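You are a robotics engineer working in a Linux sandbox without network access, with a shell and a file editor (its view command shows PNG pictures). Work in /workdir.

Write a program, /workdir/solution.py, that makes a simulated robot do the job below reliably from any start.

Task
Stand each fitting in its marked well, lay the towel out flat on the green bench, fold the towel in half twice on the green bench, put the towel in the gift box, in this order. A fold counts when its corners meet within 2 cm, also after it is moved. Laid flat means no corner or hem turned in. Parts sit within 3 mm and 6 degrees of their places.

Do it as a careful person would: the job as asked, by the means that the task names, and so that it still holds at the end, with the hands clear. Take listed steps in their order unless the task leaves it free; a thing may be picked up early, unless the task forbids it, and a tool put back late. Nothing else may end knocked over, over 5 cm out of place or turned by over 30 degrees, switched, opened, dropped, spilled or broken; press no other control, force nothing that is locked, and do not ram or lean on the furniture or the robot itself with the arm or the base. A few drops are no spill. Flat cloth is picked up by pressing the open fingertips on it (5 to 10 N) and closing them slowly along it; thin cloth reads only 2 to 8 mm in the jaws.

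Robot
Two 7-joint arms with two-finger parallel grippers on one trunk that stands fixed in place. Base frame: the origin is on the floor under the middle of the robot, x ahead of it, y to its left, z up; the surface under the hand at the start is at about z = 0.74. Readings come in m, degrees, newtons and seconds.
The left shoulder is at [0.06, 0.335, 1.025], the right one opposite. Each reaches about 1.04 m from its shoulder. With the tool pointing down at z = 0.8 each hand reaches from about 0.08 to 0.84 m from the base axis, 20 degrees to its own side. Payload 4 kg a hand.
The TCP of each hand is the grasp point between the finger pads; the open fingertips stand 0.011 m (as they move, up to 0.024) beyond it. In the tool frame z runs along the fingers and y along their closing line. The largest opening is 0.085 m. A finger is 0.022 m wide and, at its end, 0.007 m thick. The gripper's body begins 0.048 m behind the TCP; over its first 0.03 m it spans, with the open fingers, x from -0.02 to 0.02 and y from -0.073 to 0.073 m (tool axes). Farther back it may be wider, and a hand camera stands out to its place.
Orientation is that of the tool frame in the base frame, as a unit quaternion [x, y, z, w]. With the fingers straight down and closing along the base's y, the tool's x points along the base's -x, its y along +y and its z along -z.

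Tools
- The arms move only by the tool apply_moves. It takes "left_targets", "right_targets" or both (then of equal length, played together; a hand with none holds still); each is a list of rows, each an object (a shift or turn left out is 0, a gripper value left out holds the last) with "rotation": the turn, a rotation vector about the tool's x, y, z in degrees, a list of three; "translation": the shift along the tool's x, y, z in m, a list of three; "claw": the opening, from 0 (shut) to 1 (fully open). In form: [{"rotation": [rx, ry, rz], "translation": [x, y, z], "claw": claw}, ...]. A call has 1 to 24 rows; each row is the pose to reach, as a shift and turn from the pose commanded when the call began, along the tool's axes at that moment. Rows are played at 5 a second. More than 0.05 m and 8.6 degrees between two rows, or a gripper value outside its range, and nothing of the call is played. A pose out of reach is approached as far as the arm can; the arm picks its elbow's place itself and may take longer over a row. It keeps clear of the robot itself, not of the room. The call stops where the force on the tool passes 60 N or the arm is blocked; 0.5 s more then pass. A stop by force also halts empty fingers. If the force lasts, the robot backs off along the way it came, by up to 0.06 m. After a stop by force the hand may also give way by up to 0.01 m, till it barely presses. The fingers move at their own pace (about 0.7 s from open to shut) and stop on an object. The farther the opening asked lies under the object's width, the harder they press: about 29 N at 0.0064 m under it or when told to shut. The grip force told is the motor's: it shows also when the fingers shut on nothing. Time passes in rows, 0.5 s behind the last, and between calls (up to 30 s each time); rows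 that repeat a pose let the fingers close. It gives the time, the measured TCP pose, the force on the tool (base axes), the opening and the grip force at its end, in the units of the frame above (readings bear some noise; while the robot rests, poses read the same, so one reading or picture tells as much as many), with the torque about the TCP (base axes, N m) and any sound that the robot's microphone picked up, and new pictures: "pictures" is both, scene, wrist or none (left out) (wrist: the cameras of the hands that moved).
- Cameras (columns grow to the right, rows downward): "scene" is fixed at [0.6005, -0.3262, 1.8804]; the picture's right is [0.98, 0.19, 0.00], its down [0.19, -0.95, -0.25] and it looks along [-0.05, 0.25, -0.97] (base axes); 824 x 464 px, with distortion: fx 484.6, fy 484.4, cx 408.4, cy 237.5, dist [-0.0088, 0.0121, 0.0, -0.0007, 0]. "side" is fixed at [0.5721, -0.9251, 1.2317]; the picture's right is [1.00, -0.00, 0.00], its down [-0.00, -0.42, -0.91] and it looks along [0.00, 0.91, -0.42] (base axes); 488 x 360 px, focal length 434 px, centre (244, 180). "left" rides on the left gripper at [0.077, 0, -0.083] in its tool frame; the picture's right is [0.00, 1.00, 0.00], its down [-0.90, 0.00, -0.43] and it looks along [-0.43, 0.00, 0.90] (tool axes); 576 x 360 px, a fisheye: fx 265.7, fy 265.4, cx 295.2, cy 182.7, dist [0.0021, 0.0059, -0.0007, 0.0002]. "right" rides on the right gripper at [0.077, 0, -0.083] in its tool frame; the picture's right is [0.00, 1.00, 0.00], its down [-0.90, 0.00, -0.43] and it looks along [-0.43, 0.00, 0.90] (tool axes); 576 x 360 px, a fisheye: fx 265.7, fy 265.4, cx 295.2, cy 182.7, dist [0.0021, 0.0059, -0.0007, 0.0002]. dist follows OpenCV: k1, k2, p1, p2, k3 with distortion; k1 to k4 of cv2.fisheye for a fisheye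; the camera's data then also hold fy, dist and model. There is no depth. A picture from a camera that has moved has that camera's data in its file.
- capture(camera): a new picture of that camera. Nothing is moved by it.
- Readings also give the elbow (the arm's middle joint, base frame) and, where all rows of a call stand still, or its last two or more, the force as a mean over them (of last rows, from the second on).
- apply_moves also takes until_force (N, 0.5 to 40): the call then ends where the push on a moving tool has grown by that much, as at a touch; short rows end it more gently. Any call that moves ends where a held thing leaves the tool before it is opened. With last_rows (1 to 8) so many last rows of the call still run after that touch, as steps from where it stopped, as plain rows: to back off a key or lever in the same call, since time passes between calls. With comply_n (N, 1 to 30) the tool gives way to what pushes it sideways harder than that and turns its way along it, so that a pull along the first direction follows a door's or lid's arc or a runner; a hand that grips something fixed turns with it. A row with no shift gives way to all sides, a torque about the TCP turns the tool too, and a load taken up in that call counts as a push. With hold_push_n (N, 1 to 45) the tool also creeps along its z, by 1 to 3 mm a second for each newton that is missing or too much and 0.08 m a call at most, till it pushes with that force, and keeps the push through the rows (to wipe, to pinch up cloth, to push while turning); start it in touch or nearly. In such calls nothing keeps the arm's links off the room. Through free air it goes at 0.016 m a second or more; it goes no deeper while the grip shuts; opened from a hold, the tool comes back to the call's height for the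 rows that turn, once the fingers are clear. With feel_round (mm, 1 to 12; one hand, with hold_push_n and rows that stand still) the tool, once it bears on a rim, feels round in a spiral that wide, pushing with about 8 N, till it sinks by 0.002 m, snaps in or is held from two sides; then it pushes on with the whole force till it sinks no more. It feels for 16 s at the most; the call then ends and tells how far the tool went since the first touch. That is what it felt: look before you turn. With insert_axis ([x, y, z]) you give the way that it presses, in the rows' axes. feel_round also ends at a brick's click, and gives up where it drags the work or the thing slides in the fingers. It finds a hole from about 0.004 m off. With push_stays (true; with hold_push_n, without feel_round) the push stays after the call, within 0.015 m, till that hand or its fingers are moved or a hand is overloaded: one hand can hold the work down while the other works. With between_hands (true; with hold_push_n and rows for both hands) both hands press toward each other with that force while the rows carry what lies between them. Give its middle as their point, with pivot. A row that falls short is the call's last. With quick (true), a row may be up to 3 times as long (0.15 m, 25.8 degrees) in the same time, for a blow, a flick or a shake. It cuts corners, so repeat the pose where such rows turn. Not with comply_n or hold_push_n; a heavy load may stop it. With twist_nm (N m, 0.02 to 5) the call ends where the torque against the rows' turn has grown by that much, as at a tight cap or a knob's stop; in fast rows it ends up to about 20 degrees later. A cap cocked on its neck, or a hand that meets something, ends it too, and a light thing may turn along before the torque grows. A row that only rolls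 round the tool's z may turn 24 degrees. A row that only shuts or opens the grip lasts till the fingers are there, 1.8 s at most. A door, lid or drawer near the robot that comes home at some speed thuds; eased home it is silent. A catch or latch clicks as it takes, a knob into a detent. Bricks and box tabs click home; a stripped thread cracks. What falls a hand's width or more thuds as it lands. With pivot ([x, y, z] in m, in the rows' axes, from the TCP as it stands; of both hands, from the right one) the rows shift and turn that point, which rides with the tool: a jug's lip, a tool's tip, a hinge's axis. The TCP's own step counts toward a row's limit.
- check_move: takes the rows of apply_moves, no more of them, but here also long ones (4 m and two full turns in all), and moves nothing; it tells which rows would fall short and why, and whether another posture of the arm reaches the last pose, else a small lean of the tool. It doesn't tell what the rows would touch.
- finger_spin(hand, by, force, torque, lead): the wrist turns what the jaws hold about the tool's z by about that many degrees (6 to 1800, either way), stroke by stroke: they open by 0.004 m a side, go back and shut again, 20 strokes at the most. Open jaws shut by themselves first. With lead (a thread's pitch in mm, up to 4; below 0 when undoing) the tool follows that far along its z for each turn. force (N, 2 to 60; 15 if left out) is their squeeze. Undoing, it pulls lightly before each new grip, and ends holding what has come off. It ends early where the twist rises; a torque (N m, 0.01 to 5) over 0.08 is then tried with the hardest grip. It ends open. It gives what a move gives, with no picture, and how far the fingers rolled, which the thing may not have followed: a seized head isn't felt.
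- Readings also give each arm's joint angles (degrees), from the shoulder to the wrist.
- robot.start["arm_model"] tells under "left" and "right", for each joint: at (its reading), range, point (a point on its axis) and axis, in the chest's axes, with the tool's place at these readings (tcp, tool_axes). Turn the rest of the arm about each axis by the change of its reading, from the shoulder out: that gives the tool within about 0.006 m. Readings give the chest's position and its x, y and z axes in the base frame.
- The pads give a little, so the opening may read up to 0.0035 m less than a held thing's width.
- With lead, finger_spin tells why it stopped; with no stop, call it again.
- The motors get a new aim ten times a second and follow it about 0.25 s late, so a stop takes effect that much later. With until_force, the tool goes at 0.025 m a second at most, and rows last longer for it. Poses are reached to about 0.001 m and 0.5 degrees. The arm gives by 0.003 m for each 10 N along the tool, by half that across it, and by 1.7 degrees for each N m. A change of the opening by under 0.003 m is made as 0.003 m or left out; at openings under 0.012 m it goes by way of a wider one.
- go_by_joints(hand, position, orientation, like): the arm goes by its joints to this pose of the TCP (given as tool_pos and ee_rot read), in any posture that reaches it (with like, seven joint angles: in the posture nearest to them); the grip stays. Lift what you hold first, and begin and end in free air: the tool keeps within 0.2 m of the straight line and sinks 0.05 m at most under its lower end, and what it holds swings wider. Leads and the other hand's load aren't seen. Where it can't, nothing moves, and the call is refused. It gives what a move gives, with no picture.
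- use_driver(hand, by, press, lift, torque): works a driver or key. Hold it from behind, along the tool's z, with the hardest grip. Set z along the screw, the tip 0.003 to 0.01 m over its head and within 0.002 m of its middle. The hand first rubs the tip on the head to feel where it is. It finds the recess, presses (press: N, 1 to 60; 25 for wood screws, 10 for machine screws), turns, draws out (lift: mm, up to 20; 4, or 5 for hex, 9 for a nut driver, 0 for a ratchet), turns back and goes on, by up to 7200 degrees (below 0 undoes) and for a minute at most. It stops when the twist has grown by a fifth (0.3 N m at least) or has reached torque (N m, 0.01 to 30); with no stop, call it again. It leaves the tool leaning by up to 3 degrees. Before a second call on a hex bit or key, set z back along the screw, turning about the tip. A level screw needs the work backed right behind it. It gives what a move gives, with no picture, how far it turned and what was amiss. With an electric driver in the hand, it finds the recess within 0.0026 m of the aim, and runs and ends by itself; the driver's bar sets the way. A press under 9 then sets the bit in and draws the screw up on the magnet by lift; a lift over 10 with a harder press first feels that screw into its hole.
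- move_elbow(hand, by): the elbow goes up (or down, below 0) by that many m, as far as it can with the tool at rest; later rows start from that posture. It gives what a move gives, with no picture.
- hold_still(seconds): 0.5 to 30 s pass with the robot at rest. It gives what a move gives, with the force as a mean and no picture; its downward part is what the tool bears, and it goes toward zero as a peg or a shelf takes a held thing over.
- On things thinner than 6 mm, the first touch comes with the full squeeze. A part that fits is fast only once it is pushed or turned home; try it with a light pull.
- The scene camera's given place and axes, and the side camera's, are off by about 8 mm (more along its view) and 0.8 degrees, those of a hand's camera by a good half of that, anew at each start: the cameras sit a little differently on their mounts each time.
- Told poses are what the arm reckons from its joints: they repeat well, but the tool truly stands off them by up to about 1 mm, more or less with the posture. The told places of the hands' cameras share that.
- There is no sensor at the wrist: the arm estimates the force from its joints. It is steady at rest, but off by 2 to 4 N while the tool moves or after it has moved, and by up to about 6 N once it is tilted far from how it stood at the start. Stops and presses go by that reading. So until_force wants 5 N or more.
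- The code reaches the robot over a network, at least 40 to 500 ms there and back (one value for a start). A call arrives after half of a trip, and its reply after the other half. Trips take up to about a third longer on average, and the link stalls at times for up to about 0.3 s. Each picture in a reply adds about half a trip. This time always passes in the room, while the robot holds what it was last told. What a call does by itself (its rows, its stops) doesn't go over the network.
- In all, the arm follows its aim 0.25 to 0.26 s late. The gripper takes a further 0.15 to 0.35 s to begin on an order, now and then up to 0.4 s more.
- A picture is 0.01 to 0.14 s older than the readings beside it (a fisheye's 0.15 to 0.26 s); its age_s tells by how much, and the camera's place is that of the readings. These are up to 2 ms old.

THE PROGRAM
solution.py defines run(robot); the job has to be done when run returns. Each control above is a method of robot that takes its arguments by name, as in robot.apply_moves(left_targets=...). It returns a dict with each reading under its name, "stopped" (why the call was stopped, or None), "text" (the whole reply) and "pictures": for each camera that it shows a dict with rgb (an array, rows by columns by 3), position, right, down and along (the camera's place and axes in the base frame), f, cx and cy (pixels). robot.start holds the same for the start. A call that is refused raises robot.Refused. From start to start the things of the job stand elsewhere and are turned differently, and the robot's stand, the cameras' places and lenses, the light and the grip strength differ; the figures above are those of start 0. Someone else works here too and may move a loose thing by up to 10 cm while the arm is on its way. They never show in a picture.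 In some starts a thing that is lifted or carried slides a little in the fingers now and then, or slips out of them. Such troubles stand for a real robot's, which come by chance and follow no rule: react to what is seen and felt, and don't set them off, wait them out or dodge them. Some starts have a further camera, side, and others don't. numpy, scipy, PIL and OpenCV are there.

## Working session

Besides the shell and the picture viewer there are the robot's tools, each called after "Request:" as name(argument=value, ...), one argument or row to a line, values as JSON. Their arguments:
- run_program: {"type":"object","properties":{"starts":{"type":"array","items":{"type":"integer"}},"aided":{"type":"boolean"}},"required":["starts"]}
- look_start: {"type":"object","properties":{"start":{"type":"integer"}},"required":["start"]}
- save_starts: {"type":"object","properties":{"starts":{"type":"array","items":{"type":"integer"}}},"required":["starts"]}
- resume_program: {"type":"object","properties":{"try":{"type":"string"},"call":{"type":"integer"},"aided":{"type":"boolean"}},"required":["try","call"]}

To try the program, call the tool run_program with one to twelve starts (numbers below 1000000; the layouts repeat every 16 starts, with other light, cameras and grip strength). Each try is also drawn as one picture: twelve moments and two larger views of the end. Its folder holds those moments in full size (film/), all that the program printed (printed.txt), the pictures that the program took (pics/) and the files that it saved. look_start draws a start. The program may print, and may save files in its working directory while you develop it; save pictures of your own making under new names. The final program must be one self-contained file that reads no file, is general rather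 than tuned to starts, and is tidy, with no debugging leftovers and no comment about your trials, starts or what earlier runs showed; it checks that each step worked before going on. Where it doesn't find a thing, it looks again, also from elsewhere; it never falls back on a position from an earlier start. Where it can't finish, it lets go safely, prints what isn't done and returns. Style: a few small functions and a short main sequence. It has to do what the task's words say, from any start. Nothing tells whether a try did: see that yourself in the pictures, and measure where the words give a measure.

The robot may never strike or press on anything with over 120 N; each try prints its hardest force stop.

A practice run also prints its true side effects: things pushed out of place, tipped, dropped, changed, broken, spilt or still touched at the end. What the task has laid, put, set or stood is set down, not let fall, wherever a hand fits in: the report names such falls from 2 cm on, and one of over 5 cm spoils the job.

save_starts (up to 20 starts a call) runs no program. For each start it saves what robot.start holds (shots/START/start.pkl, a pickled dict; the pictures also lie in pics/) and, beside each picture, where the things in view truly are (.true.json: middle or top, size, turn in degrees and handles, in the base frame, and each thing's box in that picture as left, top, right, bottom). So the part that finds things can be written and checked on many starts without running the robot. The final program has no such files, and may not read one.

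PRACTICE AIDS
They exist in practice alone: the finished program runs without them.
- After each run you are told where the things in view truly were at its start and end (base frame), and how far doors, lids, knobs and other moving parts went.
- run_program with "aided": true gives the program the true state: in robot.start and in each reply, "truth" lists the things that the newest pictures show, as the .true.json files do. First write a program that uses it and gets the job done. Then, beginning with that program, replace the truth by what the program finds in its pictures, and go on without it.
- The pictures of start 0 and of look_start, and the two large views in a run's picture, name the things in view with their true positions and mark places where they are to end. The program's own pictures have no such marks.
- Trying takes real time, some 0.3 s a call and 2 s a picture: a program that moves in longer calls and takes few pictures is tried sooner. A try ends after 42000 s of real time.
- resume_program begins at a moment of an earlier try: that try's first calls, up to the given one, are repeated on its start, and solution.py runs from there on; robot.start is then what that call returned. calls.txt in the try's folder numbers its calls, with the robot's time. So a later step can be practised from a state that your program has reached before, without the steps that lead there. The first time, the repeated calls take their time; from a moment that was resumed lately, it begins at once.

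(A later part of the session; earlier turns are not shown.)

```bash
cd /workdir; cat dev/p4_see.py dev/shim.py dev/e8.py dev/e10.py dev/mk.sh dev/mock.py /tmp/t9.py
```

```text
# ---------------------------------------------------------------- seeing the towel

CLOTH_Z = BENCH_Z + 0.004
Corner = collections.namedtuple("Corner", "point edges angle clean")


class Outline:
    """The towel's outline, seen from above in one or more pictures."""

    def __init__(self, views, bench):
        self.grid = Grid(bench[0] - 0.02, bench[1], 0.0015)
        self.views = views
        cloth, bare, seen = np.zeros((3, *self.grid.xy.shape[:2]), bool)
        for view in views:
            greenness, warmth, light = view.tints(self.grid.xy, CLOTH_Z)
            sees = view.sees(self.grid.xy, CLOTH_Z)
            seen |= sees
            cloth |= sees & (warmth > 0.7)
            bare |= sees & (warmth < 0.3) & (greenness > -0.08) & (light > -0.9)
        self.mask = ndimage.binary_fill_holes(largest(ndimage.binary_opening(cloth & ~bare, iterations=2)))
        self.area = self.mask.sum() * self.grid.cell ** 2
        self.line = self.trace() if self.area > 0.002 else np.zeros((0, 2))
        self.hidden = self.at(ndimage.binary_dilation(~seen, iterations=5), self.line)
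        self.middle = self.grid.xy[self.mask].sum(0) / max(self.mask.sum(), 1)

    def trace(self):
        """Points round the outline, 2 mm apart and anticlockwise."""
        ring = max(cv2.findContours(self.mask.astype(np.uint8), cv2.RETR_EXTERNAL, cv2.CHAIN_APPROX_NONE)[0], key=len)
        ring = ndimage.gaussian_filter1d(self.grid.place(ring[:, 0, ::-1]), 1.5, axis=0, mode="wrap")
        way = np.r_[0, np.cumsum(norm(np.diff(ring, axis=0)))]
        return np.stack([np.interp(np.arange(0, way[-1], 0.002), way, side) for side in ring.T], -1)

    def at(self, raster, xy):
        return ndimage.map_coordinates(raster, np.moveaxis(xy - self.grid.low, -1, 0) / self.grid.cell, order=0)

    def corners(self):
        """The outline's tips; a clean one is square and has straight edges."""
        ahead, behind = (np.roll(self.line, shift, 0) - self.line for shift in (-14, 14))
        angles = np.degrees(np.arctan2(cross(ahead, behind), (ahead * behind).sum(1))) % 360
        found = []
        for index in np.flatnonzero((angles < 135) & (angles == ndimage.minimum_filter1d(angles, 25, mode="wrap"))):
            sides = [self.line[(index + way * np.arange(4, 26)) % len(self.line)] for way in (1, -1)]
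            edges = np.array([unit(side[11:].mean(0) - side[:11].mean(0)) for side in sides])
            angle = wrap(bearing(edges[1]) - bearing(edges[0]))
            wavy = max(np.std(cross(side, edge)) for side, edge in zip(sides, edges))
            point, clean = self.line[index], abs(angle - 90) < 17 and wavy < 0.0015
            if clean:
                middles = [side.mean(0) for side in sides]
                point = middles[0] + edges[0] * cross(middles[1] - middles[0], edges[1]) / cross(*edges)
                clean = norm(point - self.line[index]) < 0.008
            if not self.hidden[index]:
                found.append(Corner(point if clean else self.line[index], edges, angle, clean))
        return found

    def hem(self, start, end):
        """The share of the way between two places along which the outline's border or a hem on the cloth shows."""
        way = unit(end - start)
        places = start + np.arange(0.05, norm(end - start) - 0.05, 0.002)[:, None, None] * way \
            + np.arange(-0.036, 0.036, 0.001)[:, None] * along(bearing(way) + 90)
        cloth = self.at(self.mask, places)
        shows = ndimage.morphological_gradient(np.float32(cloth), (1, 5))
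        for view in self.views:
            light = np.log(view.colours(places, CLOTH_Z + 0.003)[..., :2].sum(-1) + 16)
            detail = np.abs(ndimage.gaussian_filter(light, (2, 1.2), order=(0, 2))) * view.sees(places, CLOTH_Z)
            shows = np.maximum(shows, np.clip(detail / (3 * np.median(detail[cloth]) + 0.003) - 0.5, 0, 1) * cloth)
        offsets = np.abs(np.linspace(-1, 1, shows.shape[1]))
        best = -100.0 * (offsets > 0.6)
        for row in shows:
            best = row + np.maximum(best, ndimage.maximum_filter1d(best, 3) - 0.2)
        return best[offsets < 0.6].max() / len(shows)

    def rectangle(self):
        """The middle, the unit axes (short side, long side) and the size of the rectangle that fits best."""
        turn = cv2.minAreaRect((self.line * 1000).astype(np.float32))[2]
        axes = along(np.array([turn, turn + 90]))
        axes = axes[np.argsort(np.ptp(self.line @ axes.T, axis=0))]
        own = self.line @ axes.T
        share = np.abs(own - (own.min(0) + own.max(0)) / 2) / np.ptp(own, axis=0)
        sides = np.array([[np.median(own[(share.argmax(1) == k) & (sign * (own[:, k] - own[:, k].mean()) > 0), k])
                           for k in (0, 1)] for sign in (-1, 1)])
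        return sides.mean(0) @ axes, axes, sides[1] - sides[0]

    def end(self, side):
        """The middle of the rectangle's left or right short side, and the way out of it."""
        centre, (across, length), _ = self.rectangle()
        outward = length * np.sign(length[1]) * side
        aside, out = (self.line - centre) @ across, (self.line - centre) @ outward
        reach = np.median(out[(out > 0) & (np.abs(aside) < 0.03)])
        flanks = [np.median(aside[(np.abs(out - reach + 0.03) < 0.018) & (sign * aside > 0)]) for sign in (1, -1)]
        return centre + np.mean(flanks) * across + reach * outward, outward


def hanging_tips(view, under):
    """Rays (origin, point) to the low tips of the towel that hangs over a place."""
    grid = Grid((-0.2, BENCH_Z + 0.05), (0.2, 1.3), 0.0015)
    xy, z = under + grid.xy[..., :1] * along(bearing(under - view.position[:2]) + 90), grid.xy[..., 1]
    cloth = largest(ndimage.binary_opening(view.sees(xy, z) & (view.tints(xy, z)[1] > 0.42)))
    if cloth.any(0).sum() < 25:
        return []
    hem = np.where(cloth.any(1), cloth.argmax(1), len(z[0]))
    lows, count = ndimage.label((hem <= ndimage.minimum_filter1d(hem, 31) + 1) & (hem < hem.min() + 40))
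    columns = [int(np.flatnonzero(lows == label).mean()) for label in range(1, count + 1)]
    return [(view.position, np.r_[xy[column, 0], z[0, hem[column]]]) for column in columns]


def meeting(rays):
    """The place nearest to some rays (origin, point), and by how much it misses them."""
    across = [np.eye(3) - np.outer(unit(point - origin), unit(point - origin)) for origin, point in rays]
    place = np.linalg.solve(sum(across), sum(plane @ origin for plane, (origin, _) in zip(across, rays)))
    return place, max(norm(plane @ (place - origin)) for plane, (origin, _) in zip(across, rays))


# ---- development shim
import time, pickle, os, sys, builtins
np.set_printoptions(precision=4, suppress=True, linewidth=200)
LOG = open('log.txt', 'w')
def print(*a): builtins.print(*a, file=LOG, flush=True)
class Spy:
    def __init__(s, robot): s.r = robot; s.start = robot.start; s.Refused = robot.Refused; s.n = 0; s.log = []; s.truth = robot.start.get('truth'); s.lastT = None
    def __getattr__(s, name):
        f = getattr(s.r, name)
        def call(**kw):
            t = time.time(); s.n += 1
            try: L = f(**kw)
            except s.Refused as e: print(s.n, name, 'REFUSED', e); raise
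            fr = sys._getframe(1); who = []
            while fr and fr.f_code.co_name != 'run': who.append(fr.f_code.co_name); fr = fr.f_back
            who = [w for w in who if w not in ('move', 'stay')][:2]
            o = []
            for h in HANDS:
                if h + '_targets' in kw or kw.get('hand') == h:
                    a = Rotation.from_matrix(Rotation.from_quat(L[h + '_ee_rot']).as_matrix() * [1, -1, -1]).as_euler('ZYX', degrees=True) * [1, -1, 1]
                    o.append('%s %.4f %.4f %.4f h%.0f t%.0f r%.0f w%.1f F%.0f,%.0f,%.0f' % (h[0].upper(), *L[h + '_tool_pos'], *a, L[h + '_width'] * 1000, *L[h + '_ft_force']))
            print(s.n, '%.0fs(%.0f)' % (L.get('clock', 0), time.time() - t), '<'.join(who), *o, '!' + L['stopped'][15:75] if L['stopped'] else '', 'PIC' if L.get('pictures') else '')
            if 'feel_round' in kw: print('   ', L['text'].splitlines()[-2:])
            for c, p in (L.get('pictures') or {}).items():
                os.makedirs('v', exist_ok=True); cv2.imwrite('v/%03d_%s.png' % (s.n, c), p['rgb'][..., ::-1])
                import json; json.dump({k: np.array(v).tolist() for k, v in p.items() if k != 'rgb'}, open('v/%03d_%s.json' % (s.n, c), 'w'))
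            if L.get('truth'):
                s.truth = L['truth'] + [x for x in s.truth or [] if x['name'] not in [y['name'] for y in L['truth']]]
                for x in L['truth']:
                    if x['name'] == 'towel' and x['own_corners'] != s.lastT: s.lastT = x['own_corners']; print('      T', str(x['own_corners']).replace('0.', '.').replace(', ', ' '), x['lies_open'], x['top_z'])
            if name != 'capture': s.log.append((s.n, {k: v for k, v in L.items() if k not in ('pictures', 'text')}))
            return L
        return call
def begin(robot):
    spy = Spy(robot); rig = Rig(spy); return spy, rig
def save_state(rig, name, **kw):
    pickle.dump(dict(arms={h: a.__dict__ for h, a in rig.arms.items()}, fix=rig.camera_fix, heading=dict(rig.heading), call=rig.robot.n, reply={k: v for k, v in rig.reply.items() if k != 'pictures'}, **kw), open(name + '.pkl', 'wb'))
    print('STATE', name, rig.robot.n)
def resume(robot):
    import glob
    spy = Spy(robot); best = None
    r = robot.hold_still(seconds=0.5)
    for f in glob.glob('/workdir/runs/*/*.pkl'):
        if f.endswith('log.pkl'): continue
        s = pickle.load(open(f, 'rb'))
        if 'arms' not in s or 'box' not in s: continue
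        d = abs(s['reply']['clock'] - r['clock']) / 100 + sum(np.abs(np.array(s['reply'][h + '_joint angles']) - r[h + '_joint angles']).sum() for h in HANDS)
        if best is None or d < best[0]: best = d, f, s
    d, f, s = best; print('RESUME', f, d, r['clock'], s['reply']['clock'])
    rig = Rig.__new__(Rig); rig.robot = spy; rig.arms = {}
    for h in HANDS: rig.arms[h] = Arm.__new__(Arm); rig.arms[h].__dict__.update(s['arms'][h])
    rig.heading, rig.camera_fix = s['heading'], s['fix']; spy.n = s['call'] + 1; rig.note(r)
    return spy, rig, s['bench'], s['box'], os.path.basename(f)[:-4]
def snap(rig):
    for cam in ('scene', 'side'):
        try: rig.robot.capture(camera=cam)
        except rig.robot.Refused: pass
def show(rig, o):
    if o.area < .005: print('OUTLINE none'); return
    c, ax, size = o.rectangle()
    print('OUTLINE area %.3f' % (o.area / .108), 'c', c, 'ang %.0f' % wrap(bearing(ax[0]), 180), 'size', size, [(c.point.round(3).tolist(), round(c.angle), int(c.clean)) for c in o.corners()])
START = int(os.getcwd().split('start')[-1].split('_')[0])
CUT, SLOP = 900, 0.03
def tip_one(rig, site, kind, tilt, turn):
    rig.park('left')
    place = find_fittings(rig.look_at('right', site.bench[0] + (0.68, 0.3) * np.ptp(site.bench, axis=0), 0.36), site, kind)[0]
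    hand, poses = pick_fitting(rig, site, kind, place, wells_of(site.box)[0])
    h = rig.pose(hand)[3]
    rig.move({hand: holding(kind, place, BENCH_Z + 0.03, h + turn, min(poses[0][4] + tilt, 80))})
    rig.stay([hand], 0.06); rig.lift([hand], 0.08)
    print('TIPPED', kind)
def run(robot):
    spy, rig = begin(robot)
    try:
        site = survey(rig)
        print('bench', site.bench.ravel(), 'box', site.box, 'fix', rig.camera_fix)
        if START % 16 in (0, 2, 10):
            try: tip_one(rig, site, 'strainer', 60, (30, 0, -30)[START % 3])
            except (Mishap, IndexError) as e: print('TIPFAIL', e)
        try: stand_fittings(rig, site)
        except Failed as e: print('FAILED', e); builtins.print('FAILED', e)
        snap(rig)
        save_state(rig, 'fit', bench=site.bench, box=site.box)
        o = lay_flat(rig, site); snap(rig)
        save_state(rig, 'flat', bench=site.bench, box=site.box)
        print('RESULT', fold_and_box(rig, site, o))
        for hand in HANDS: rig.park(hand)
        snap(rig)
    except (Failed, Mishap) as e:
        builtins.print('FAILED', e); print('FAILED', e)
    finally:
        pickle.dump(spy.log, open('log.pkl', 'wb'))
CUT, SKEW, SLOP, WH = 9e9, 0, 0.03, 90
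def corners_in_box(rig, site, tag):
    rig.robot.capture(camera='scene')
    t = {x['name']: x for x in rig.robot.truth}
    c = np.array(t['towel']['own_corners']); own = from_box(site.box, c[:, :2]) - COMPARTMENT + COMPARTMENT_HALF
    order = np.argsort(c[:, 2])
    d = norm(own[:, None] - own)
    print('CORNERS', tag, (np.c_[own, c[:, 2] - FLOOR_Z][order] * 1000).round().astype(int).tolist(), 'max %.0f' % (d.max() * 1000), '3d %.0f' % (norm(c[:, None] - c).max() * 1000), [(v.get('centre') or v.get('top'), v['yaw']) for k, v in t.items() if 'box' in k])
    return own
def push(rig, site, spot, by, closing=90, opening=0.07):
    pose = pinch_pose(rig.arms['right'], on_box(site.box, COMPARTMENT - COMPARTMENT_HALF + spot), along(site.box[2] + closing), 0)
    rig.travel('right', shifted(pose, z=0.08), [pose], opening)
    rig.move({'right': shifted(pose, z=0.04)}, opening, rest=1)
    rig.move({'right': pose}, step=0.004, until_force=5)
    rig.move({'right': shifted(rig.pose('right'), on_box(site.box, by) - site.box[:2])}, step=0.004, rest=1)
    corners_in_box(rig, site, 'pressed'); snap(rig)
    rig.lift(['right'], 0.08, step=0.015)
    rig.look('right')
def run(robot):
    spy, rig, bench, box, name = resume(robot); site = Site(bench, box)
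    try:
        o = survey_towel(rig, site)
        fold_across(rig, site, o); print('FOLDED')
        o = survey_towel(rig, site); corners_in_box(rig, site, 'fold')
        box_towel(rig, site, o)
        c = corners_in_box(rig, site, 'boxed'); rig.look('right')
        y = c[:, 1].mean() + 0.06
        pose = pinch_pose(rig.arms['right'], on_box(site.box, COMPARTMENT - COMPARTMENT_HALF + (0.242 - 0.014, y)), along(site.box[2] + 90), 0)
        rig.travel('right', shifted(pose, z=0.1), [pose], 0.06)
        rig.move({'right': shifted(pose, z=0.05)}, 0.06, rest=1)
        rig.move({'right': shifted(pose, z=0.008)}, step=0.005, until_force=6)
        corners_in_box(rig, site, 'behind'); snap(rig)
        for k in range(7):
            rig.move({'right': shifted(rig.pose('right'), (-0.006, 0))}, step=0.003)
            c = corners_in_box(rig, site, 'shove%d' % k)
            if c[:, 0].max() < 0.012: break
        snap(rig)
        rig.move({'right': shifted(rig.pose('right'), (0.01, 0))}, step=0.003)
        rig.lift(['right'], 0.08); rig.look('right')
        corners_in_box(rig, site, 'left alone')
        rig.note(rig.robot.hold_still(seconds=5))
        corners_in_box(rig, site, 'later')
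        push(rig, site, (0.15, y), (0.02, 0))
        c = corners_in_box(rig, site, 'back')
        push(rig, site, (c[:, 0].min() + 0.15, y), (-c[:, 0].min() - 0.012, 0))
        c = corners_in_box(rig, site, 'push far')
        push(rig, site, (0.045, y - 0.02), (0, 0))
        c = corners_in_box(rig, site, 'pat')
        print(is_boxed(rig, site)); snap(rig)
    except (Failed, Mishap) as e:
        builtins.print('FAILED', e); print('FAILED', e)
    finally:
        pickle.dump(spy.log, open('log.pkl', 'wb'))
#!/bin/bash
cd /workdir; cat dev/p[0-9]_*.py dev/shim.py $1 > solution.py; python3 -m py_compile solution.py; date
exec(open('/workdir/dev/off.py').read())
VERB="V" in sys.argv
class Mock:
    class Refused(Exception): pass
    def __init__(s,cx,cy,st=0):
        s.start=pickle.load(open(f'/workdir/shots/{st}/start.pkl','rb')); s.arms={h:Arm(s.start,h) for h in HANDS}
        s.q={h:np.radians(s.start[h+'_joint angles']) for h in HANDS}; s.w={h:OPEN for h in HANDS}; s.t=0; s.worst=(9,''); s.n=0
        s.bench=np.array([[cx-.3,cy-.465],[cx+.3,cy+.465]]); s.box=np.array([cx-.14,cy-.215,0])
        for a in s.arms.values(): a.walls=s.bench[1]
    def reply(s):
        r={'stopped':None,'pictures':{}}
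        for h in HANDS:
            p,R,_,_=s.arms[h].forward(s.q[h]); r[h+'_tool_pos']=p; r[h+'_ee_rot']=Rotation.from_matrix(R).as_quat(); r[h+'_width']=max(s.w[h],.008); r[h+'_joint angles']=np.degrees(s.q[h])
        return r
    def who(s):
        fr=sys._getframe(2); w=[]
        while fr: w.append(fr.f_code.co_name); fr=fr.f_back
        return '<'.join([x for x in w if x not in('move','stay','carry','<module>')][:2])
    def apply_moves(s,**kw):
        hs=[h for h in HANDS if h+'_targets' in kw]; o={h:s.arms[h].forward(s.q[h])[:2] for h in hs}; least=9; jump=0
        for i in range(len(kw[hs[0]+'_targets'])):
            for h in hs:
                r=kw[h+'_targets'][i]; p=o[h][0]+o[h][1]@r['translation']; R=o[h][1]@Rotation.from_rotvec(r['rotation'],degrees=True).as_matrix()
                if 'until_force' in kw: p[2]=max(p[2],.765)
                a=Rotation.from_matrix(R*[1,-1,-1]).as_euler('ZYX',degrees=True)*[1,-1,1]
                q=s.arms[h].solve(s.q[h],np.r_[p,a]); assert q is not None
                jump=max(jump,np.abs(q-s.q[h]).max()); s.q[h]=q; s.w[h]=r.get('claw',s.w[h]/OPEN)*OPEN
            least=min(least,*[s.arms[h].slack(s.q[h],s.arms[OTHER[h]].balls(s.q[OTHER[h]])) for h in hs]); s.t+=.2
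        s.t+=.6; s.worst=min(s.worst,(least,s.who()))
        if VERB or least<0.01 or jump>.6: builtins.print('   ',s.who(),'%.3f jump%.0f'%(least,np.degrees(jump)),*[(h[0],np.degrees(s.q[h]).round().astype(int).tolist()) for h in hs])
        return s.reply()
    def move_elbow(s,hand,by):
        a=s.arms[hand]; p,R,_,_=a.forward(s.q[hand]); pose=np.r_[p,Rotation.from_matrix(R*[1,-1,-1]).as_euler('ZYX',degrees=True)*[1,-1,1]]
        for e in np.linspace(s.q[hand][2],0,6):
            q=a.solve(s.q[hand],pose,e)
            if q is not None: s.q[hand]=q
        s.t+=2; return s.reply()
    def go_by_joints(s,hand,like,**kw):
        d=np.abs(np.radians(like)-s.q[hand]).max(); s.q[hand]=np.radians(like); s.t+=2+2*d
        if VERB: builtins.print('    JOINTS',hand,np.round(like))
        return s.reply()
import builtins
def snap(rig): pass
def mockrig(cx,cy):
    m=Mock(cx,cy); rig=Rig(m); rig.note(m.reply())
    for a in rig.arms.values(): a.walls=m.bench[1]
    rig.move({"left": pose_at((0.5, 0.22), 1.05, 0, 25), "right": pose_at((0.5, -0.18), 1.05, 0, 25)}, OPEN)
    for h in HANDS: rig.park(h)
    class V: pass
    def look(h):
        v=V(); p=rig.pose(h); v.position=p[:3]+axes_of(p)@CAMERA; return v
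    rig.look=look
    return m,rig,Site(m.bench,m.box)
BENCHES=[(.485,.02),(.485,.12),(.56,.07),(.635,.02),(.635,.12)]
__name__='x'
exec(open('/tmp/t8.py').read())
CUT=1e9; SLOP=.03; OP1=.04; SHIFT=.008
Fake.middle=property(lambda s:s.grid.xy[s.mask].mean(0)); Fake.hem=lambda s,*a:1; Fake.hidden=property(lambda s:np.zeros(len(s.line),bool))
follow_box=lambda rig,site,n:(rig.park('left'),rig.look_at('right',site.box[:2],.36))
for cx,cy in [BENCHES[int(k)] for k in sys.argv[1]]:
    m,rig,site=mockrig(cx,cy); builtins.print(cx,cy); B=m.bench
    if 'h' in sys.argv[2]:
      for Ls in ([.15,.3,.36,.43],[.25,.43],[.43]):
        st={'k':0,'up':'left'}
        def hanging_tips(v,u):
            up='left' if rig.tip('left')[2]>rig.tip('right')[2] else 'right'
            if up!=st['up']: st['k']+=1; st['up']=up
            return [(v.position,rig.tip(up)+(.01,-.02,-Ls[st['k']]-.02))]
        NEXT=lambda:Fake(rect(site.middle+(.05,0),.15,.15,20),B)
        stage('heap%s'%Ls,lambda:spread_heap(rig,site,survey_towel(rig,site),0))
    if 'e' in sys.argv[2]:
      for sg in (1,-1):
        g=site.middle+(.13,-.01); NEXT=lambda:Fake([g+(0,-.23*sg),g+(0,.23*sg),g+(-.21,.085*sg)][::sg],B)
        stage('W',lambda:(lambda o:spread_by_edge(rig,site,o,open_edge(o,[])))(survey_towel(rig,site)))
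      for ang in (-15,15):
        NEXT=lambda:Fake(rect(site.middle,.27,.4,ang),B)
        stage('edge',lambda:(lambda o:spread_by_edge(rig,site,o,open_edge(o,[.5+ang*.01])))(survey_towel(rig,site)))
    if 'f' in sys.argv[2]:
      for dx in (-.025,.035):
        NEXT=lambda:Fake(rect(site.middle+(dx,0),.27,.4,dx*200),B)
        stage('fold1',lambda:fold_lengthwise(rig,site,survey_towel(rig,site)))
        NEXT=lambda:Fake(rect(site.middle+(dx+.067,0),.135,.4,3),B)
        stage('fold2',lambda:fold_across(rig,site,survey_towel(rig,site)))
        NEXT=lambda:Fake(rect(site.middle+(dx+.067,-.1),.135,.2,5),B)
        stage('box',lambda:(lambda o:(box_towel(rig,site,o),is_boxed(rig,site),rig.park('right')))(survey_towel(rig,site)))
      NEXT=lambda:Fake(rect(site.box[:2]+(0,.04),.2,.135,5),B)
      stage('fetch',lambda:(survey_towel(rig,site),fetch_towel(rig,site)))
    if 'u' in sys.argv[2]:
      rig.park('left')
      for p,w in ((np.array((cx+.2,cy-.05)),20),(np.array((cx+.2,cy-.3)),180),(np.array((cx+.05,cy-.38)),-100),(np.array((cx+.05,cy)),130)):
        stage('upright',lambda:set_upright(rig,'right','plug',p,w))
        for i in (0,3):
            h,ps=plan_carry(rig,site,'plug',p,wells_of(site.box)[i]); builtins.print('     ',h,'%.3f'%rig.arms[h].rehearse(ps)[0],ps[-1][3:5].round(),len(ps))
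```

```bash
cd /workdir; cat dev/p2_box.py dev/p3_fit.py
```

```text
# ---------------------------------------------------------------- bench and box

WELL_X = np.array([-0.093, -0.033, 0.027, 0.085])
WELL_Y = -0.094
WELL_RADII = np.array([0.0198, 0.0228, 0.0183, 0.0183])
WELL_KINDS = ("plug", "strainer", "hook", "hook")
FLOOR_Z, INSERT_Z, RIM_Z = BENCH_Z + 0.004, BENCH_Z + 0.014, BENCH_Z + 0.035
BOX_HALF = np.array([0.125, 0.131])
COMPARTMENT, COMPARTMENT_HALF = np.array([0.0, 0.0375]), np.array([0.121, 0.0895])
PATTERN_HALF = np.array([0.118, 0.124])
MOUNT_PLAY = np.repeat([0.005, 0.008], 3)


def on_box(box, xy):
    """Places given in the frame of a box (x, y, yaw), in the base frame."""
    return box[:2] + np.asarray(xy) @ along(np.array([box[2], box[2] + 90]))


def from_box(box, xy):
    return (xy - box[:2]) @ along(np.array([box[2], box[2] + 90])).T


def in_box(box, xy, margin=0.0):
    return (np.abs(from_box(box, xy)) < BOX_HALF + margin).all(-1)


def in_compartment(box, xy, margin=0.0):
    return (np.abs(from_box(box, xy) - COMPARTMENT) < COMPARTMENT_HALF + margin).all(-1)


def wells_of(box):
    return on_box(box, np.c_[WELL_X, np.full(4, WELL_Y)])


def find_bench(views):
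    """The low and high corner of the green top."""
    grid = Grid((0.05, -0.7), (1.15, 0.8), 0.004)
    seen = np.array([view.sees(grid.xy, BENCH_Z) for view in views])
    green = np.array([view.tints(grid.xy, BENCH_Z)[0] > -0.05 for view in views])
    top = largest(ndimage.binary_opening((green & seen).sum(0) > seen.sum(0) * 0.5, iterations=2))
    if top.sum() * grid.cell ** 2 < 0.2:
        raise Failed("the green bench isn't in sight")
    spans = []
    for other in (1, 0):
        across = seen.any(0) & (top.sum(1 - other, keepdims=True) * grid.cell > 0.2)
        spans.append(np.flatnonzero(top.sum(other) > 0.4 * across.sum(other) + 5)[[0, -1]])
    return grid.place(np.transpose(spans))


def box_pattern(cell, filled):
    """How the box looks from above: a light floor beside a dark insert with labels and wells, some filled."""
    x, y = np.moveaxis(Grid(-PATTERN_HALF, PATTERN_HALF + 0.001, cell).xy, -1, 0)
    pattern = (y > -0.059).astype(np.float32)
    for index, (well_x, radius) in enumerate(zip(WELL_X, WELL_RADII)):
        pattern[np.hypot(x - well_x, y - WELL_Y) < radius - 0.001] = 0.15 if index < filled else 0.8
        pattern[(np.abs(x - well_x - radius - 0.007) < 0.004) & (np.abs(y - WELL_Y) < 0.02)] = 0.4
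    return pattern - cv2.GaussianBlur(pattern, (0, 0), 8)


def find_box(view, near, within=0.13, filled=0):
    """The box (x, y, yaw) near a guess of it, or None."""
    own = Grid(-BOX_HALF - within, BOX_HALF + within, 0.002)
    pattern, best = box_pattern(own.cell, filled), (0.38, None)
    for yaw in near[2] + np.arange(-18, 19, 3):
        frame = np.r_[near[:2], yaw]
        places = on_box(frame, own.xy)
        light = np.log(view.colours(places, INSERT_Z)[..., 0] + 10)
        seen = view.sees(places, INSERT_Z).astype(np.float32)
        level = cv2.GaussianBlur(light * seen, (0, 0), 8) / (cv2.GaussianBlur(seen, (0, 0), 8) + 1e-3)
        detail = (light - level) * seen
        energy = cv2.matchTemplate(detail ** 2, np.ones_like(pattern), cv2.TM_CCORR)
        match = cv2.matchTemplate(detail, pattern, cv2.TM_CCORR) / np.sqrt((energy + 30) * (pattern ** 2).sum())
        if match.max() > best[0]:
            corner = own.place(np.unravel_index(match.argmax(), match.shape))
            best = match.max(), np.r_[on_box(frame, corner + PATTERN_HALF), yaw]
    print("score %.2f" % best[0])
    return best[1]


def well_rim(view, centre, index):
    """Pixels round the light floor that shows in a well."""
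    pixels = edge_ring(view, centre, WELL_RADII[index], FLOOR_Z + 0.005, lambda rgb: rgb[..., 0], 0.008, 0.005)
    return pixels[view.sees(view.ground(pixels, INSERT_Z), INSERT_Z)]


def rim_misfit(view, pixels, centre, index):
    return np.maximum(*[norm(view.ground(pixels, z) - centre) for z in (FLOOR_Z, INSERT_Z)]) - WELL_RADII[index]


def calibrate(rig, box):
    """Corrects both hand cameras by looking at the wells from several sides; gives the box."""
    sightings = []
    for hand, turns in (("left", (45, -45)), ("right", (-80, 0, 80))):
        for turn in turns:
            view = rig.look_at(hand, wells_of(box).mean(0), 0.22, turn)
            seen = find_box(view, box, 0.03)
            if seen is not None:
                sightings.append((view, [well_rim(view, c, i) for i, c in enumerate(wells_of(seen))]))
        if hand == "left":
            rig.park(hand)

    if len(sightings) < 5:
        return None

    def errors(fixes, box, sways):
        views = [view.corrected(fixes[HANDS.index(view.hand)]) for view, _ in sightings]
        return np.concatenate([rim_misfit(view, rims[index], centre + sway, index)
                               for view, (_, rims), sway in zip(views, sightings, sways)
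                               for index, centre in enumerate(wells_of(box))])

    def parts(guess):
        return guess[:12].reshape(2, 6), guess[12:15], guess[15:].reshape(5, 2)

    def misfit(guess):
        fixes, _, sways = parts(guess)
        return np.r_[0.5 * np.tanh(errors(*parts(guess)) / 0.0006), (fixes / MOUNT_PLAY).ravel(), sways.ravel() / 0.0007]

    fixes, box, sways = parts(least_squares(misfit, np.r_[np.zeros(12), box, np.zeros(10)], x_scale="jac").x)
    if np.percentile(np.abs(errors(fixes, box, sways)), 75) > 0.001:
        return None
    rig.camera_fix = dict(zip(HANDS, fixes))
    return box


class Site:
    """The bench, the box, and the places where the towel is worked."""

    def __init__(self, bench, box):
        self.bench, self.box = bench, box

    @property
    def middle(self):
        return np.array([max(self.bench[0, 0] + 0.18, 0.47), min(self.box[1] + 0.37, self.bench[1, 1] - 0.26)])

    @property
    def hanging(self):
        return np.array([min(self.bench[1, 0] - 0.18, 0.66), self.middle[1] - 0.24])


def survey(rig):
    """Finds the bench and the box and calibrates the cameras."""
    rig.move({"left": pose_at((0.5, 0.22), 1.05, 0, 25), "right": pose_at((0.5, -0.18), 1.05, 0, 25)}, OPEN)
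    views = [rig.look(hand) for hand in HANDS]
    bench = find_bench(views)
    for arm in rig.arms.values():
        arm.walls = bench[1]
    for share in ((0.25, 0.25), (0.3, 0.45), (0.6, 0.3), (0.25, 0.25)):
        spot = bench[0] + share * (bench[1] - bench[0])
        views.append(rig.look_at("right", spot, 0.4))
        box = find_box(views[-1], np.r_[spot, 0], 0.2)
        if box is not None:
            rig.park("right")
            box = calibrate(rig, box)
        if box is not None:
            return Site(find_bench([view.corrected(rig.camera_fix[view.hand]) for view in views]), box)
    raise Failed("the gift box isn't found")


def follow_box(rig, site, filled):
    """Looks whether the box has been moved, and notes its new place."""
    rig.park("left")
    for turn in (0, -50, 50):
        box = find_box(rig.look_at("right", site.box[:2], 0.36, turn), site.box, filled=filled)
        if box is not None:
            print('BOX', box, site.box)
            if norm(box[:2] - site.box[:2]) > 0.005 or abs(box[2] - site.box[2]) > 4:
                site.box = box
            return
    raise Failed("the gift box isn't found again")


# ---------------------------------------------------------------- fittings

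Shape = collections.namedtuple("Shape", "foot_radius foot_height grip_height dip profile")
SHAPES = {
    "plug": Shape(0.019, 0.012, 0.028, 28, ((0, 19), (12, 19), (13, 5), (27, 5), (28, 8), (34, 8))),
    "strainer": Shape(0.022, 0.010, 0.029, 34, ((0, 22), (10, 22), (11, 5), (29, 5), (30, 7), (36, 7))),
    "hook": Shape(0.0175, 0.005, 0.032, 12, ((0, 17.5), (2, 17.5), (13, 7), (28, 7), (29, 11), (38, 11)))}
PAD = (0, 0, 0.017)
CARRY = 0.046
LOOKOUTS = (("right", (0.72, 0.25)), ("right", (0.45, 0.1)), ("left", (0.6, 0.6)), ("right", (0.8, 0.1)), ("left", (0.3, 0.6)))


def find_fittings(view, site, kind):
    """The rough places of loose things on the bench that may be a fitting of some kind, the likeliest first."""
    grid, z = Grid(site.bench[0] + 0.012, site.bench[1] - 0.012, 0.0015), BENCH_Z + 0.012
    greenness, warmth, light = view.tints(grid.xy, z)
    unseen = ndimage.binary_dilation(~view.sees(grid.xy, z), iterations=2)
    blocked = in_box(site.box, grid.xy, 0.003) | ndimage.binary_dilation(warmth > 0.6, iterations=4)
    blocked |= in_box(site.box, view.position[:2] + (grid.xy - view.position[:2])
                      * (view.position[2] - RIM_Z) / (view.position[2] - z), 0.003)
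    teal = (greenness > 0.12) & (warmth < -0.2)
    odd = ndimage.binary_closing(((greenness < -0.06) | teal | (light < -1.0)) & ~blocked, iterations=2)
    found = []
    for thinnest, smallest in ((4, 0.0004), (2, 0.00012)):
        labels, count = ndimage.label(ndimage.binary_opening(ndimage.binary_fill_holes(odd), iterations=thinnest))
        for blob in (labels == label for label in range(1, count + 1)):
            place = grid.xy[blob].mean(0)
            known = any(norm(place - other) < 0.03 for *_, other in found)
            if smallest < blob.sum() * grid.cell ** 2 < 0.004 and not unseen[blob].any() and not known:
                darkest, dark, brightest = np.percentile(light[blob], [10, 30, 95])
                if teal[blob].mean() > 0.08:
                    found.append((0, True, (place + grid.xy[blob & teal].mean(0)) / 2))
                elif darkest < -0.15 and brightest > darkest + 0.2 and np.median(greenness[blob]) < -0.05:
                    found.append((dark - thinnest, False, place))
    return [place for _, hook, place in sorted(found, key=lambda entry: entry[0]) if hook == (kind == "hook")]


def centre_of(view, kind, guess):
    """The exact middle of a fitting's round foot in a picture from above, or None."""
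    z, radius = BENCH_Z + SHAPES[kind].foot_height, SHAPES[kind].foot_radius

    def unlike_bench(rgb):
        shade = np.log(rgb + 8) - np.log(rgb[:, -8:].mean(1, keepdims=True) + 8)
        return np.tanh(2 * np.abs(shade.mean(-1)) + 6 * norm(shade - shade.mean(-1, keepdims=True)))

    for span in (0.009, 0.005, 0.003):
        edge = view.ground(edge_ring(view, guess, radius, z, unlike_bench, span, span + 0.002), z)
        if len(edge) < 20:
            return None
        fit = least_squares(lambda c: norm(edge - c[:2]) - c[2], np.r_[guess, radius], loss="cauchy", f_scale=0.0005)
        guess = fit.x[:2]
    return guess if abs(fit.x[2] - radius) < 0.0015 and np.median(np.abs(fit.fun)) < 0.0007 else None


def edges_of(view, kind, head, way, z):
    """The edges that a fitting shows, in mm round its head; if it is tipped, that points toward a bearing."""
    heights, radii = np.transpose(SHAPES[kind].profile) / 1000
    level, steep = along(-90 if way is None else SHAPES[kind].dip)
    axis, side = np.r_[level * along(way or 0), -steep], np.r_[along((way or 0) + 90), 0]
    steps = np.linspace(0, heights[-1], 60)[:, None, None]
    points = (steps - heights[-1] + 0.004) * axis \
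        + np.interp(steps, heights, radii) * (along(np.arange(0, 360, 15)) @ [side, np.cross(axis, side)])
    pixels = view.pixels(head + points[..., :2], BENCH_Z + points[..., 2] - points[..., 2].min())
    rings = (view.ground(pixels, z) - head) * 1000 + 50
    whole, upper_end = np.zeros((2, 101, 101), np.uint8)
    for picture, parts in ((whole, rings), (upper_end, rings[-1:] if way is None else rings[:1])):
        for part in parts:
            cv2.fillConvexPoly(picture, np.int32(part[:, ::-1] * 16), 1, shift=4)
    return np.maximum(*(ndimage.gaussian_gradient_magnitude(np.float32(picture), 1) for picture in (whole, 0.6 * upper_end)))


def head_of(view, kind, guess):
    """The place of a fitting's head, and its bearing from the foot if it is tipped."""
    grid, z, fits = Grid(guess - 0.08, guess + 0.08, 0.001), BENCH_Z + 0.013, []
    slopes = [ndimage.gaussian_gradient_magnitude(tint, 0.6) for tint in view.tints(grid.xy, z)]
    edges = np.tanh(np.average(slopes, 0, (8, 1, 1)) / 0.012).astype(np.float32)
    for name, way in itertools.product(("plug", "strainer") if kind == "plug" else (kind,), (None, *range(0, 360, 6))):
        near = guess if way is None else guess + 0.012 * along(way)
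        match = cv2.matchTemplate(edges, edges_of(view, name, near, way, z), cv2.TM_CCOEFF_NORMED)
        fits.append((match.max(), name, grid.place(np.unravel_index(match.argmax(), match.shape)) + 0.05, way))
    score, name, head, way = max(fits, key=lambda fit: fit[0])
    print('HEAD', kind, name, score, head, way)
    if score < 0.33 or name != kind:
        raise Mishap(f"that isn't the {kind}")
    return head, way


def holding(kind, xy, foot_z, heading, tilt):
    """The pose in which the pads hold a fitting by its head."""
    return pose_at(xy, foot_z + SHAPES[kind].grip_height, heading, tilt, point=PAD)


def grip_head(rig, hand, pose):
    """Comes down round a fitting's head and closes on it; tells whether it is held."""
    rig.move({hand: shifted(pose, z=0.03)}, 0.042, rest=1)
    if rig.move({hand: pose}, step=0.005, until_force=8):
        return False
    rig.move({hand: pose})
    rig.stay([hand], [0.03, 0.02, 0.0], rows=3)
    return 0.007 < rig.width(hand) < 0.026


def draw_into_reach(rig, hand, place):
    """Draws a tipped fitting over the bench toward the middle of the arm's reach, turning it a little."""
    arm = rig.arms[hand]
    azimuth = arm.azimuth(place)
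    shift = 0.06 * np.sign(0.55 - norm(place - arm.points[1, :2])) * along(azimuth)
    above, down, drawn = arm.first_fit(
        [pose_at(place + share * shift, BENCH_Z + up, azimuth + 30 * share, tilt, point=PAD)
         for share, up in ((0, 0.11), (0, 0.012), (1, 0.016))] for tilt in (10, 20, 0, 30, 40))[1]
    rig.travel(hand, above, [down, drawn], 0.075)
    rig.move({hand: shifted(down, z=0.035)}, 0.075)
    if not rig.move({hand: down}, step=0.005, until_force=8):
        rig.stay([hand], [0.055, 0.035, 0.015], rows=4)
        rig.move({hand: drawn}, step=0.005, until_force=10)
    rig.stay([hand], 0.075)
    rig.lift([hand], 0.07)


def set_upright(rig, hand, kind, head, way):
    """Takes a tipped fitting by its head and tilts the hand till the foot is down."""
    arm = rig.arms[hand]
    azimuth = arm.azimuth(head)
    slack, (above, down, *swing, standing) = arm.first_fit(
        [*(pose_at(head, BENCH_Z + up, azimuth + heading, tilt, point=PAD)
           for up, heading in ((0.1, turn), (0.007 - 0.00018 * tilt, turn), (0.04, turn), (0.045, end))),
         *(holding(kind, head, BENCH_Z + up, azimuth + end, min(tilt + 80, 65)) for up in (0.018, 0.002))]
        for tilt in (-25, -12, 0) for turn in wrap(way - azimuth + np.array([0, 12, -12]))
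        for end in np.sign(turn) * np.array([40, 0]))
    if slack < 0.005:
        draw_into_reach(rig, hand, head - 0.01 * along(way))
        return
    rig.travel(hand, above, [down, *swing, standing], OPEN)
    if grip_head(rig, hand, down) and not rig.move({hand: swing}, step=0.015):
        rig.move({hand: standing}, step=0.003, until_force=6)
    rig.stay([hand], [0.03, 0.045], rows=2)
    lifted = shifted(rig.pose(hand), z=0.08)
    rig.move({hand: [lifted, np.r_[lifted[:4], 10, 0]]}, step=0.025)


def round_box(box, place, well):
    """The stations of a way to a well that keeps a carried fitting over the bench, beside the box."""
    (x, y), (far, side) = from_box(box, place), BOX_HALF + 0.05
    corners = [(far, side)] * int(y > BOX_HALF[1] and x < far) + [(far, -side)] * int(y > -BOX_HALF[1])
    return on_box(box, corners + [(from_box(box, well)[0] - 0.02, -side)])


def plan_carry(rig, site, kind, place, well):
    """A hand and its poses: looking at the fitting, gripping, carrying, before the well, over it, in it."""
    def ways(arm):
        for swing in (0, -30, 30, -60, 60, -90, 90, -120, 120, -150, 150):
            for tilt in (25, 35, 15, 45):
                first, second = arm.azimuth(place), arm.azimuth(well) + swing
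                stations = [place, *round_box(site.box, place, well), well - 0.05 * along(second), well]
                headings = [*np.linspace(first, second, len(stations) - 2), second, second]
                yield [pose_at(place, BENCH_Z + 0.18, first, tilt, point=CAMERA),
                       holding(kind, place, BENCH_Z, first, tilt),
                       *(holding(kind, xy, BENCH_Z + CARRY, heading, tilt) for xy, heading in zip(stations, headings)),
                       holding(kind, well, FLOOR_Z, second, tilt)]

    plans = []
    for hand in ("right", "left"):
        rig.park(OTHER[hand])
        plans.append((*rig.arms[hand].first_fit(ways(rig.arms[hand])), hand))
        if plans[-1][0] >= 0.012:
            break
    slack, poses, hand = max(plans, key=lambda plan: plan[0])
    if slack < 0:
        raise Mishap(f"the {kind} is out of reach")
    return hand, poses


def pick_fitting(rig, site, kind, place, well):
    """Follows a fitting if it was moved, rights it if it tipped, and lifts it; gives the hand and its poses."""
    for _ in range(8):
        hand, poses = plan_carry(rig, site, kind, place, well)
        rig.park(OTHER[hand])
        rig.travel(hand, poses[0], poses[1:], OPEN)
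        view = rig.look(hand)
        near = [xy for xy in find_fittings(view, site, kind) if norm(xy - place) < 0.15]
        if not near:
            break
        place = min(near, key=lambda xy: norm(xy - place))
        if norm(place - view.position[:2]) > 0.02:
            continue
        centre = centre_of(view, kind, place)
        head, way = head_of(view, kind, place) if centre is None else (centre, None)
        if way is not None:
            set_upright(rig, hand, kind, head, way)
            continue
        poses[1:3] = [holding(kind, head, BENCH_Z + up, *poses[1][3:5]) for up in (0, CARRY)]
        if grip_head(rig, hand, poses[1]) and not rig.move({hand: poses[2]}, step=0.015):
            return hand, poses[1:]
        let_go(rig, hand)
    raise Mishap(f"the {kind} wasn't picked up")


def let_go(rig, hand):
    rig.stay([hand], min(max(rig.width(hand) + 0.009, 0.02), OPEN))
    rig.lift([hand], 0.06)


def well_centre(view, box, index):
    """The middle of a well in a picture from above, or None."""
    centre = wells_of(box)[index]
    for _ in range(2):
        rim = well_rim(view, centre, index)
        if len(rim) < 20:
            return None
        fit = least_squares(lambda c: rim_misfit(view, rim, c, index), centre, loss="cauchy", f_scale=0.0004)
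        centre = fit.x
    return centre if np.median(np.abs(fit.fun)) < 0.0006 else None


def seat_fitting(rig, hand, seated):
    """Lowers a held fitting into its well; tells whether it went all the way down."""
    rig.move({hand: shifted(seated, z=0.013)}, step=0.015)
    rig.move({hand: shifted(seated, z=0.012)})
    rig.move({hand: shifted(seated, z=-0.002)}, step=0.002, until_force=6)
    return rig.pose(hand)[2] < seated[2] + 0.004 and rig.width(hand) > 0.007


def stand_fitting(rig, site, index, place):
    """Takes the fitting at a place to a well, or back to where it stood if it won't go in."""
    kind, well = WELL_KINDS[index], wells_of(site.box)[index]
    hand, (gripped, *route, over, seated) = pick_fitting(rig, site, kind, place, well)
    if not rig.move({hand: route}, step=0.03):
        centre = well_centre(rig.look(hand), site.box, index)
        print("well", None if centre is None else (centre - well) * 1000)
        if centre is not None and not rig.move({hand: shifted(over, centre - well)}, step=0.02):
            if seat_fitting(rig, hand, shifted(seated, centre - well)):
                let_go(rig, hand)
                return
    if rig.width(hand) > 0.007:
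        rig.lift([hand], over[2] - rig.pose(hand)[2])
        if not rig.move({hand: [*route[::-1], shifted(gripped, z=0.012)]}, step=0.025):
            rig.move({hand: shifted(gripped, z=-0.002)}, step=0.002, until_force=6)
    let_go(rig, hand)
    follow_box(rig, site, index)
    raise Mishap(f"the {kind} didn't get into its well")


def stand_fittings(rig, site):
    for index, kind in enumerate(WELL_KINDS):
        tried = 0
        for hand, share in LOOKOUTS * 4:
            try:
                rig.park(OTHER[hand])
                places = find_fittings(rig.look_at(hand, site.bench[0] + share * np.ptp(site.bench, axis=0), 0.36), site, kind)
                print('KNOWN', kind, places)
                if places:
                    stand_fitting(rig, site, index, places[tried % len(places)])
                    break
            except Mishap as mishap:
                print("MISHAP", mishap)
                tried += 1
        else:
            raise Failed(f"the {kind} isn't in its well")
```

```bash
cd /workdir; cat dev/ed.py; cat /tmp/t8.py | head -40; time python3 /tmp/t9.py 01234 f 2>&1 | grep -v OUTLINE | grep -v FOLD1 | cut -c1-200 | head -70
```

```text
def sub(f,a,b):
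    f='/workdir/dev/'+f; s=open(f).read(); assert a in s,(f,a); open(f,'w').write(s.replace(a,b))
def cut(f,a,b,new):
    f='/workdir/dev/'+f; s=open(f).read(); i=s.index(a); j=s.index(b,i) if b else len(s); open(f,'w').write(s[:i]+new+s[j:])
exec(open('/workdir/dev/mock.py').read())
def print(*a): pass
def show(*a): pass
class Fake(Outline):
    def __init__(s,pts,bench):
        s.grid=Grid(bench[0]-.02,bench[1],.0015); m=np.zeros(s.grid.xy.shape[:2],np.uint8)
        cv2.fillPoly(m,[np.round((np.array(pts)-s.grid.low)/s.grid.cell).astype(np.int32)[:,::-1]],1); s.mask=m>0; s.area=s.mask.sum()*s.grid.cell**2; s.bare=np.ones_like(s.mask); s.line=s.trace()
def rect(c,a,b,ang=0): return c+np.array([[-a,-b],[a,-b],[a,b],[-a,b]])/2@along(np.array([ang,ang+90]))
import traceback
_scan=scan
def scan(rig,hand,site,centre,distance=.42):
    for sh in (0,-.3*distance): rig.look_at(hand,centre+(sh,0),distance)
    return NEXT()
def stage(name,f):
    m.worst=(9,''); t=m.t
    try: f()
    except Mishap as e: builtins.print('  MISHAP',name,e,[f.name for f in traceback.extract_tb(e.__traceback__)][2:]); recover(rig,site)
    builtins.print('  ',name,'t %.0f'%(m.t-t),'%.3f %s'%m.worst)
if __name__=='__main__':
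  for cx,cy in BENCHES:
    m,rig,site=mockrig(cx,cy); builtins.print(cx,cy); B=m.bench
    for L in (.17,.27,.36,.46):
        hanging_tips=lambda v,u: [(v.position,rig.tip('left')+(.01,-.02,-L-.02))]
        def NEXT():
            g=rig.tip('right')[:2]; return Fake([g,g+(0,.45),g+.37*along(124)],B)
        stage('heap%.2f'%L,lambda:(survey_towel(rig,site),spread_heap(rig,site,Fake(rect(site.middle+(.05,0),.15,.15,20),B),0)))
    for ang in (-15,15):
        NEXT=lambda:Fake(rect(site.middle,.27,.4,ang)+np.array([[0,1],[0,0],[0,0],[0,-1]])*ang*.0007,B)
        stage('edge',lambda:spread_by_edge(rig,site,*long_edge(survey_towel(rig,site))))
    NEXT=lambda:Fake(rect(site.middle,.27,.4,5),B)
    stage('fold1',lambda:fold_lengthwise(rig,site,survey_towel(rig,site)))
    NEXT=lambda:Fake(rect(site.middle+(.06,-.11),.4,.135,3),B)
    stage('fold2',lambda:fold_across(rig,site,survey_towel(rig,site)))
    NEXT=lambda:Fake(rect(site.middle-(.02,.11),.2,.135,5),B)
    stage('box',lambda:(lambda o:(box_towel(rig,site,o),rig.park('left'),scan(rig,'right',site,site.box[:2],.33),rig.park('right')))(survey_towel(rig,site)))
0.485 0.02
  MISHAP fold1 a move would leave an arm no room ['fold_lengthwise', 'fold_over', 'scoop', 'pinch', 'move']
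   fold1 t 15 0.023 pinch<scoop
   fold2 t 23 0.032 pinch<scoop
   box t 54 0.024 travel<look_at
  MISHAP fold1 a move would leave an arm no room ['fold_lengthwise', 'fold_over', 'move']
   fold1 t 40 0.030 pinch<scoop
   fold2 t 24 0.032 pinch<scoop
   box t 51 0.026 travel<look_at
   fetch t 36 0.034 travel<pinch
0.485 0.12
   fold1 t 36 0.020 travel<pinch
   fold2 t 32 0.032 pinch<scoop
   box t 56 0.030 travel<look_at
    fold_over<fold_lengthwise 0.006 jump4 ('l', [-4, 47, 12, 88, -12, 47, 103]) ('r', [39, 77, 1, 17, -1, 86, -122])
    fold_over<fold_lengthwise 0.006 jump0 ('l', [-4, 47, 12, 88, -12, 47, 103]) ('r', [39, 77, 1, 17, -1, 86, -122])
  MISHAP fold1 a move would leave an arm no room ['fold_lengthwise', 'fold_over', 'move']
    recover<stage 0.006 jump0 ('r', [39, 77, 1, 17, -1, 86, -122])
Traceback (most recent call last):
  File "<string>", line 16, in stage
  File "/tmp/t9.py", line 27, in <lambda>
    stage('fold1',lambda:fold_lengthwise(rig,site,survey_towel(rig,site)))
                         ~~~~~~~~~~~~~~~^^^^^^^^^^^^^^^^^^^^^^^^^^^^^^^^^
  File "/workdir/dev/p6_towel.py", line 197, in fold_lengthwise
    fold_over(rig, edges, goals, along(bearing(leftward) + 90), 1, -90)
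    ~~~~~~~~~^^^^^^^^^^^^^^^^^^^^^^^^^^^^^^^^^^^^^^^^^^^^^^^^^^^^^^^^^^
  File "/workdir/dev/p6_towel.py", line 183, in fold_over
    rig.move({hand: [shifted(rig.pose(hand), -0.06 * outward, 0.003), shifted(rig.pose(hand), -0.07 * outward, 0.08)]
    ~~~~~~~~^^^^^^^^^^^^^^^^^^^^^^^^^^^^^^^^^^^^^^^^^^^^^^^^^^^^^^^^^^^^^^^^^^^^^^^^^^^^^^^^^^^^^^^^^^^^^^^^^^^^^^^^^
  File "/workdir/dev/p1_core.py", line 229, in move
    raise Mishap("a move would leave an arm no room")
x.Mishap: a move would leave an arm no room

During handling of the above exception, another exception occurred:

Traceback (most recent call last):
  File "/tmp/t9.py", line 27, in <module>
    stage('fold1',lambda:fold_lengthwise(rig,site,survey_towel(rig,site)))
    ~~~~~^^^^^^^^^^^^^^^^^^^^^^^^^^^^^^^^^^^^^^^^^^^^^^^^^^^^^^^^^^^^^^^^^
  File "<string>", line 17, in stage
  File "/workdir/dev/p6_towel.py", line 124, in recover
    rig.lift([hand], max(0.9 - rig.tip(hand)[2], 0.0))
    ~~~~~~~~^^^^^^^^^^^^^^^^^^^^^^^^^^^^^^^^^^^^^^^^^^
  File "/workdir/dev/p1_core.py", line 262, in lift
    return self.move({hand: shifted(self.pose(hand), z=by) for hand in hands}, grip, step)
           ~~~~~~~~~^^^^^^^^^^^^^^^^^^^^^^^^^^^^^^^^^^^^^^^^^^^^^^^^^^^^^^^^^^^^^^^^^^^^^^
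  File "/workdir/dev/p1_core.py", line 229, in move
    raise Mishap("a move would leave an arm no room")
x.Mishap: a move would leave an arm no room
real	0m7.953s
user	0m7.514s
sys	0m0.143s
```

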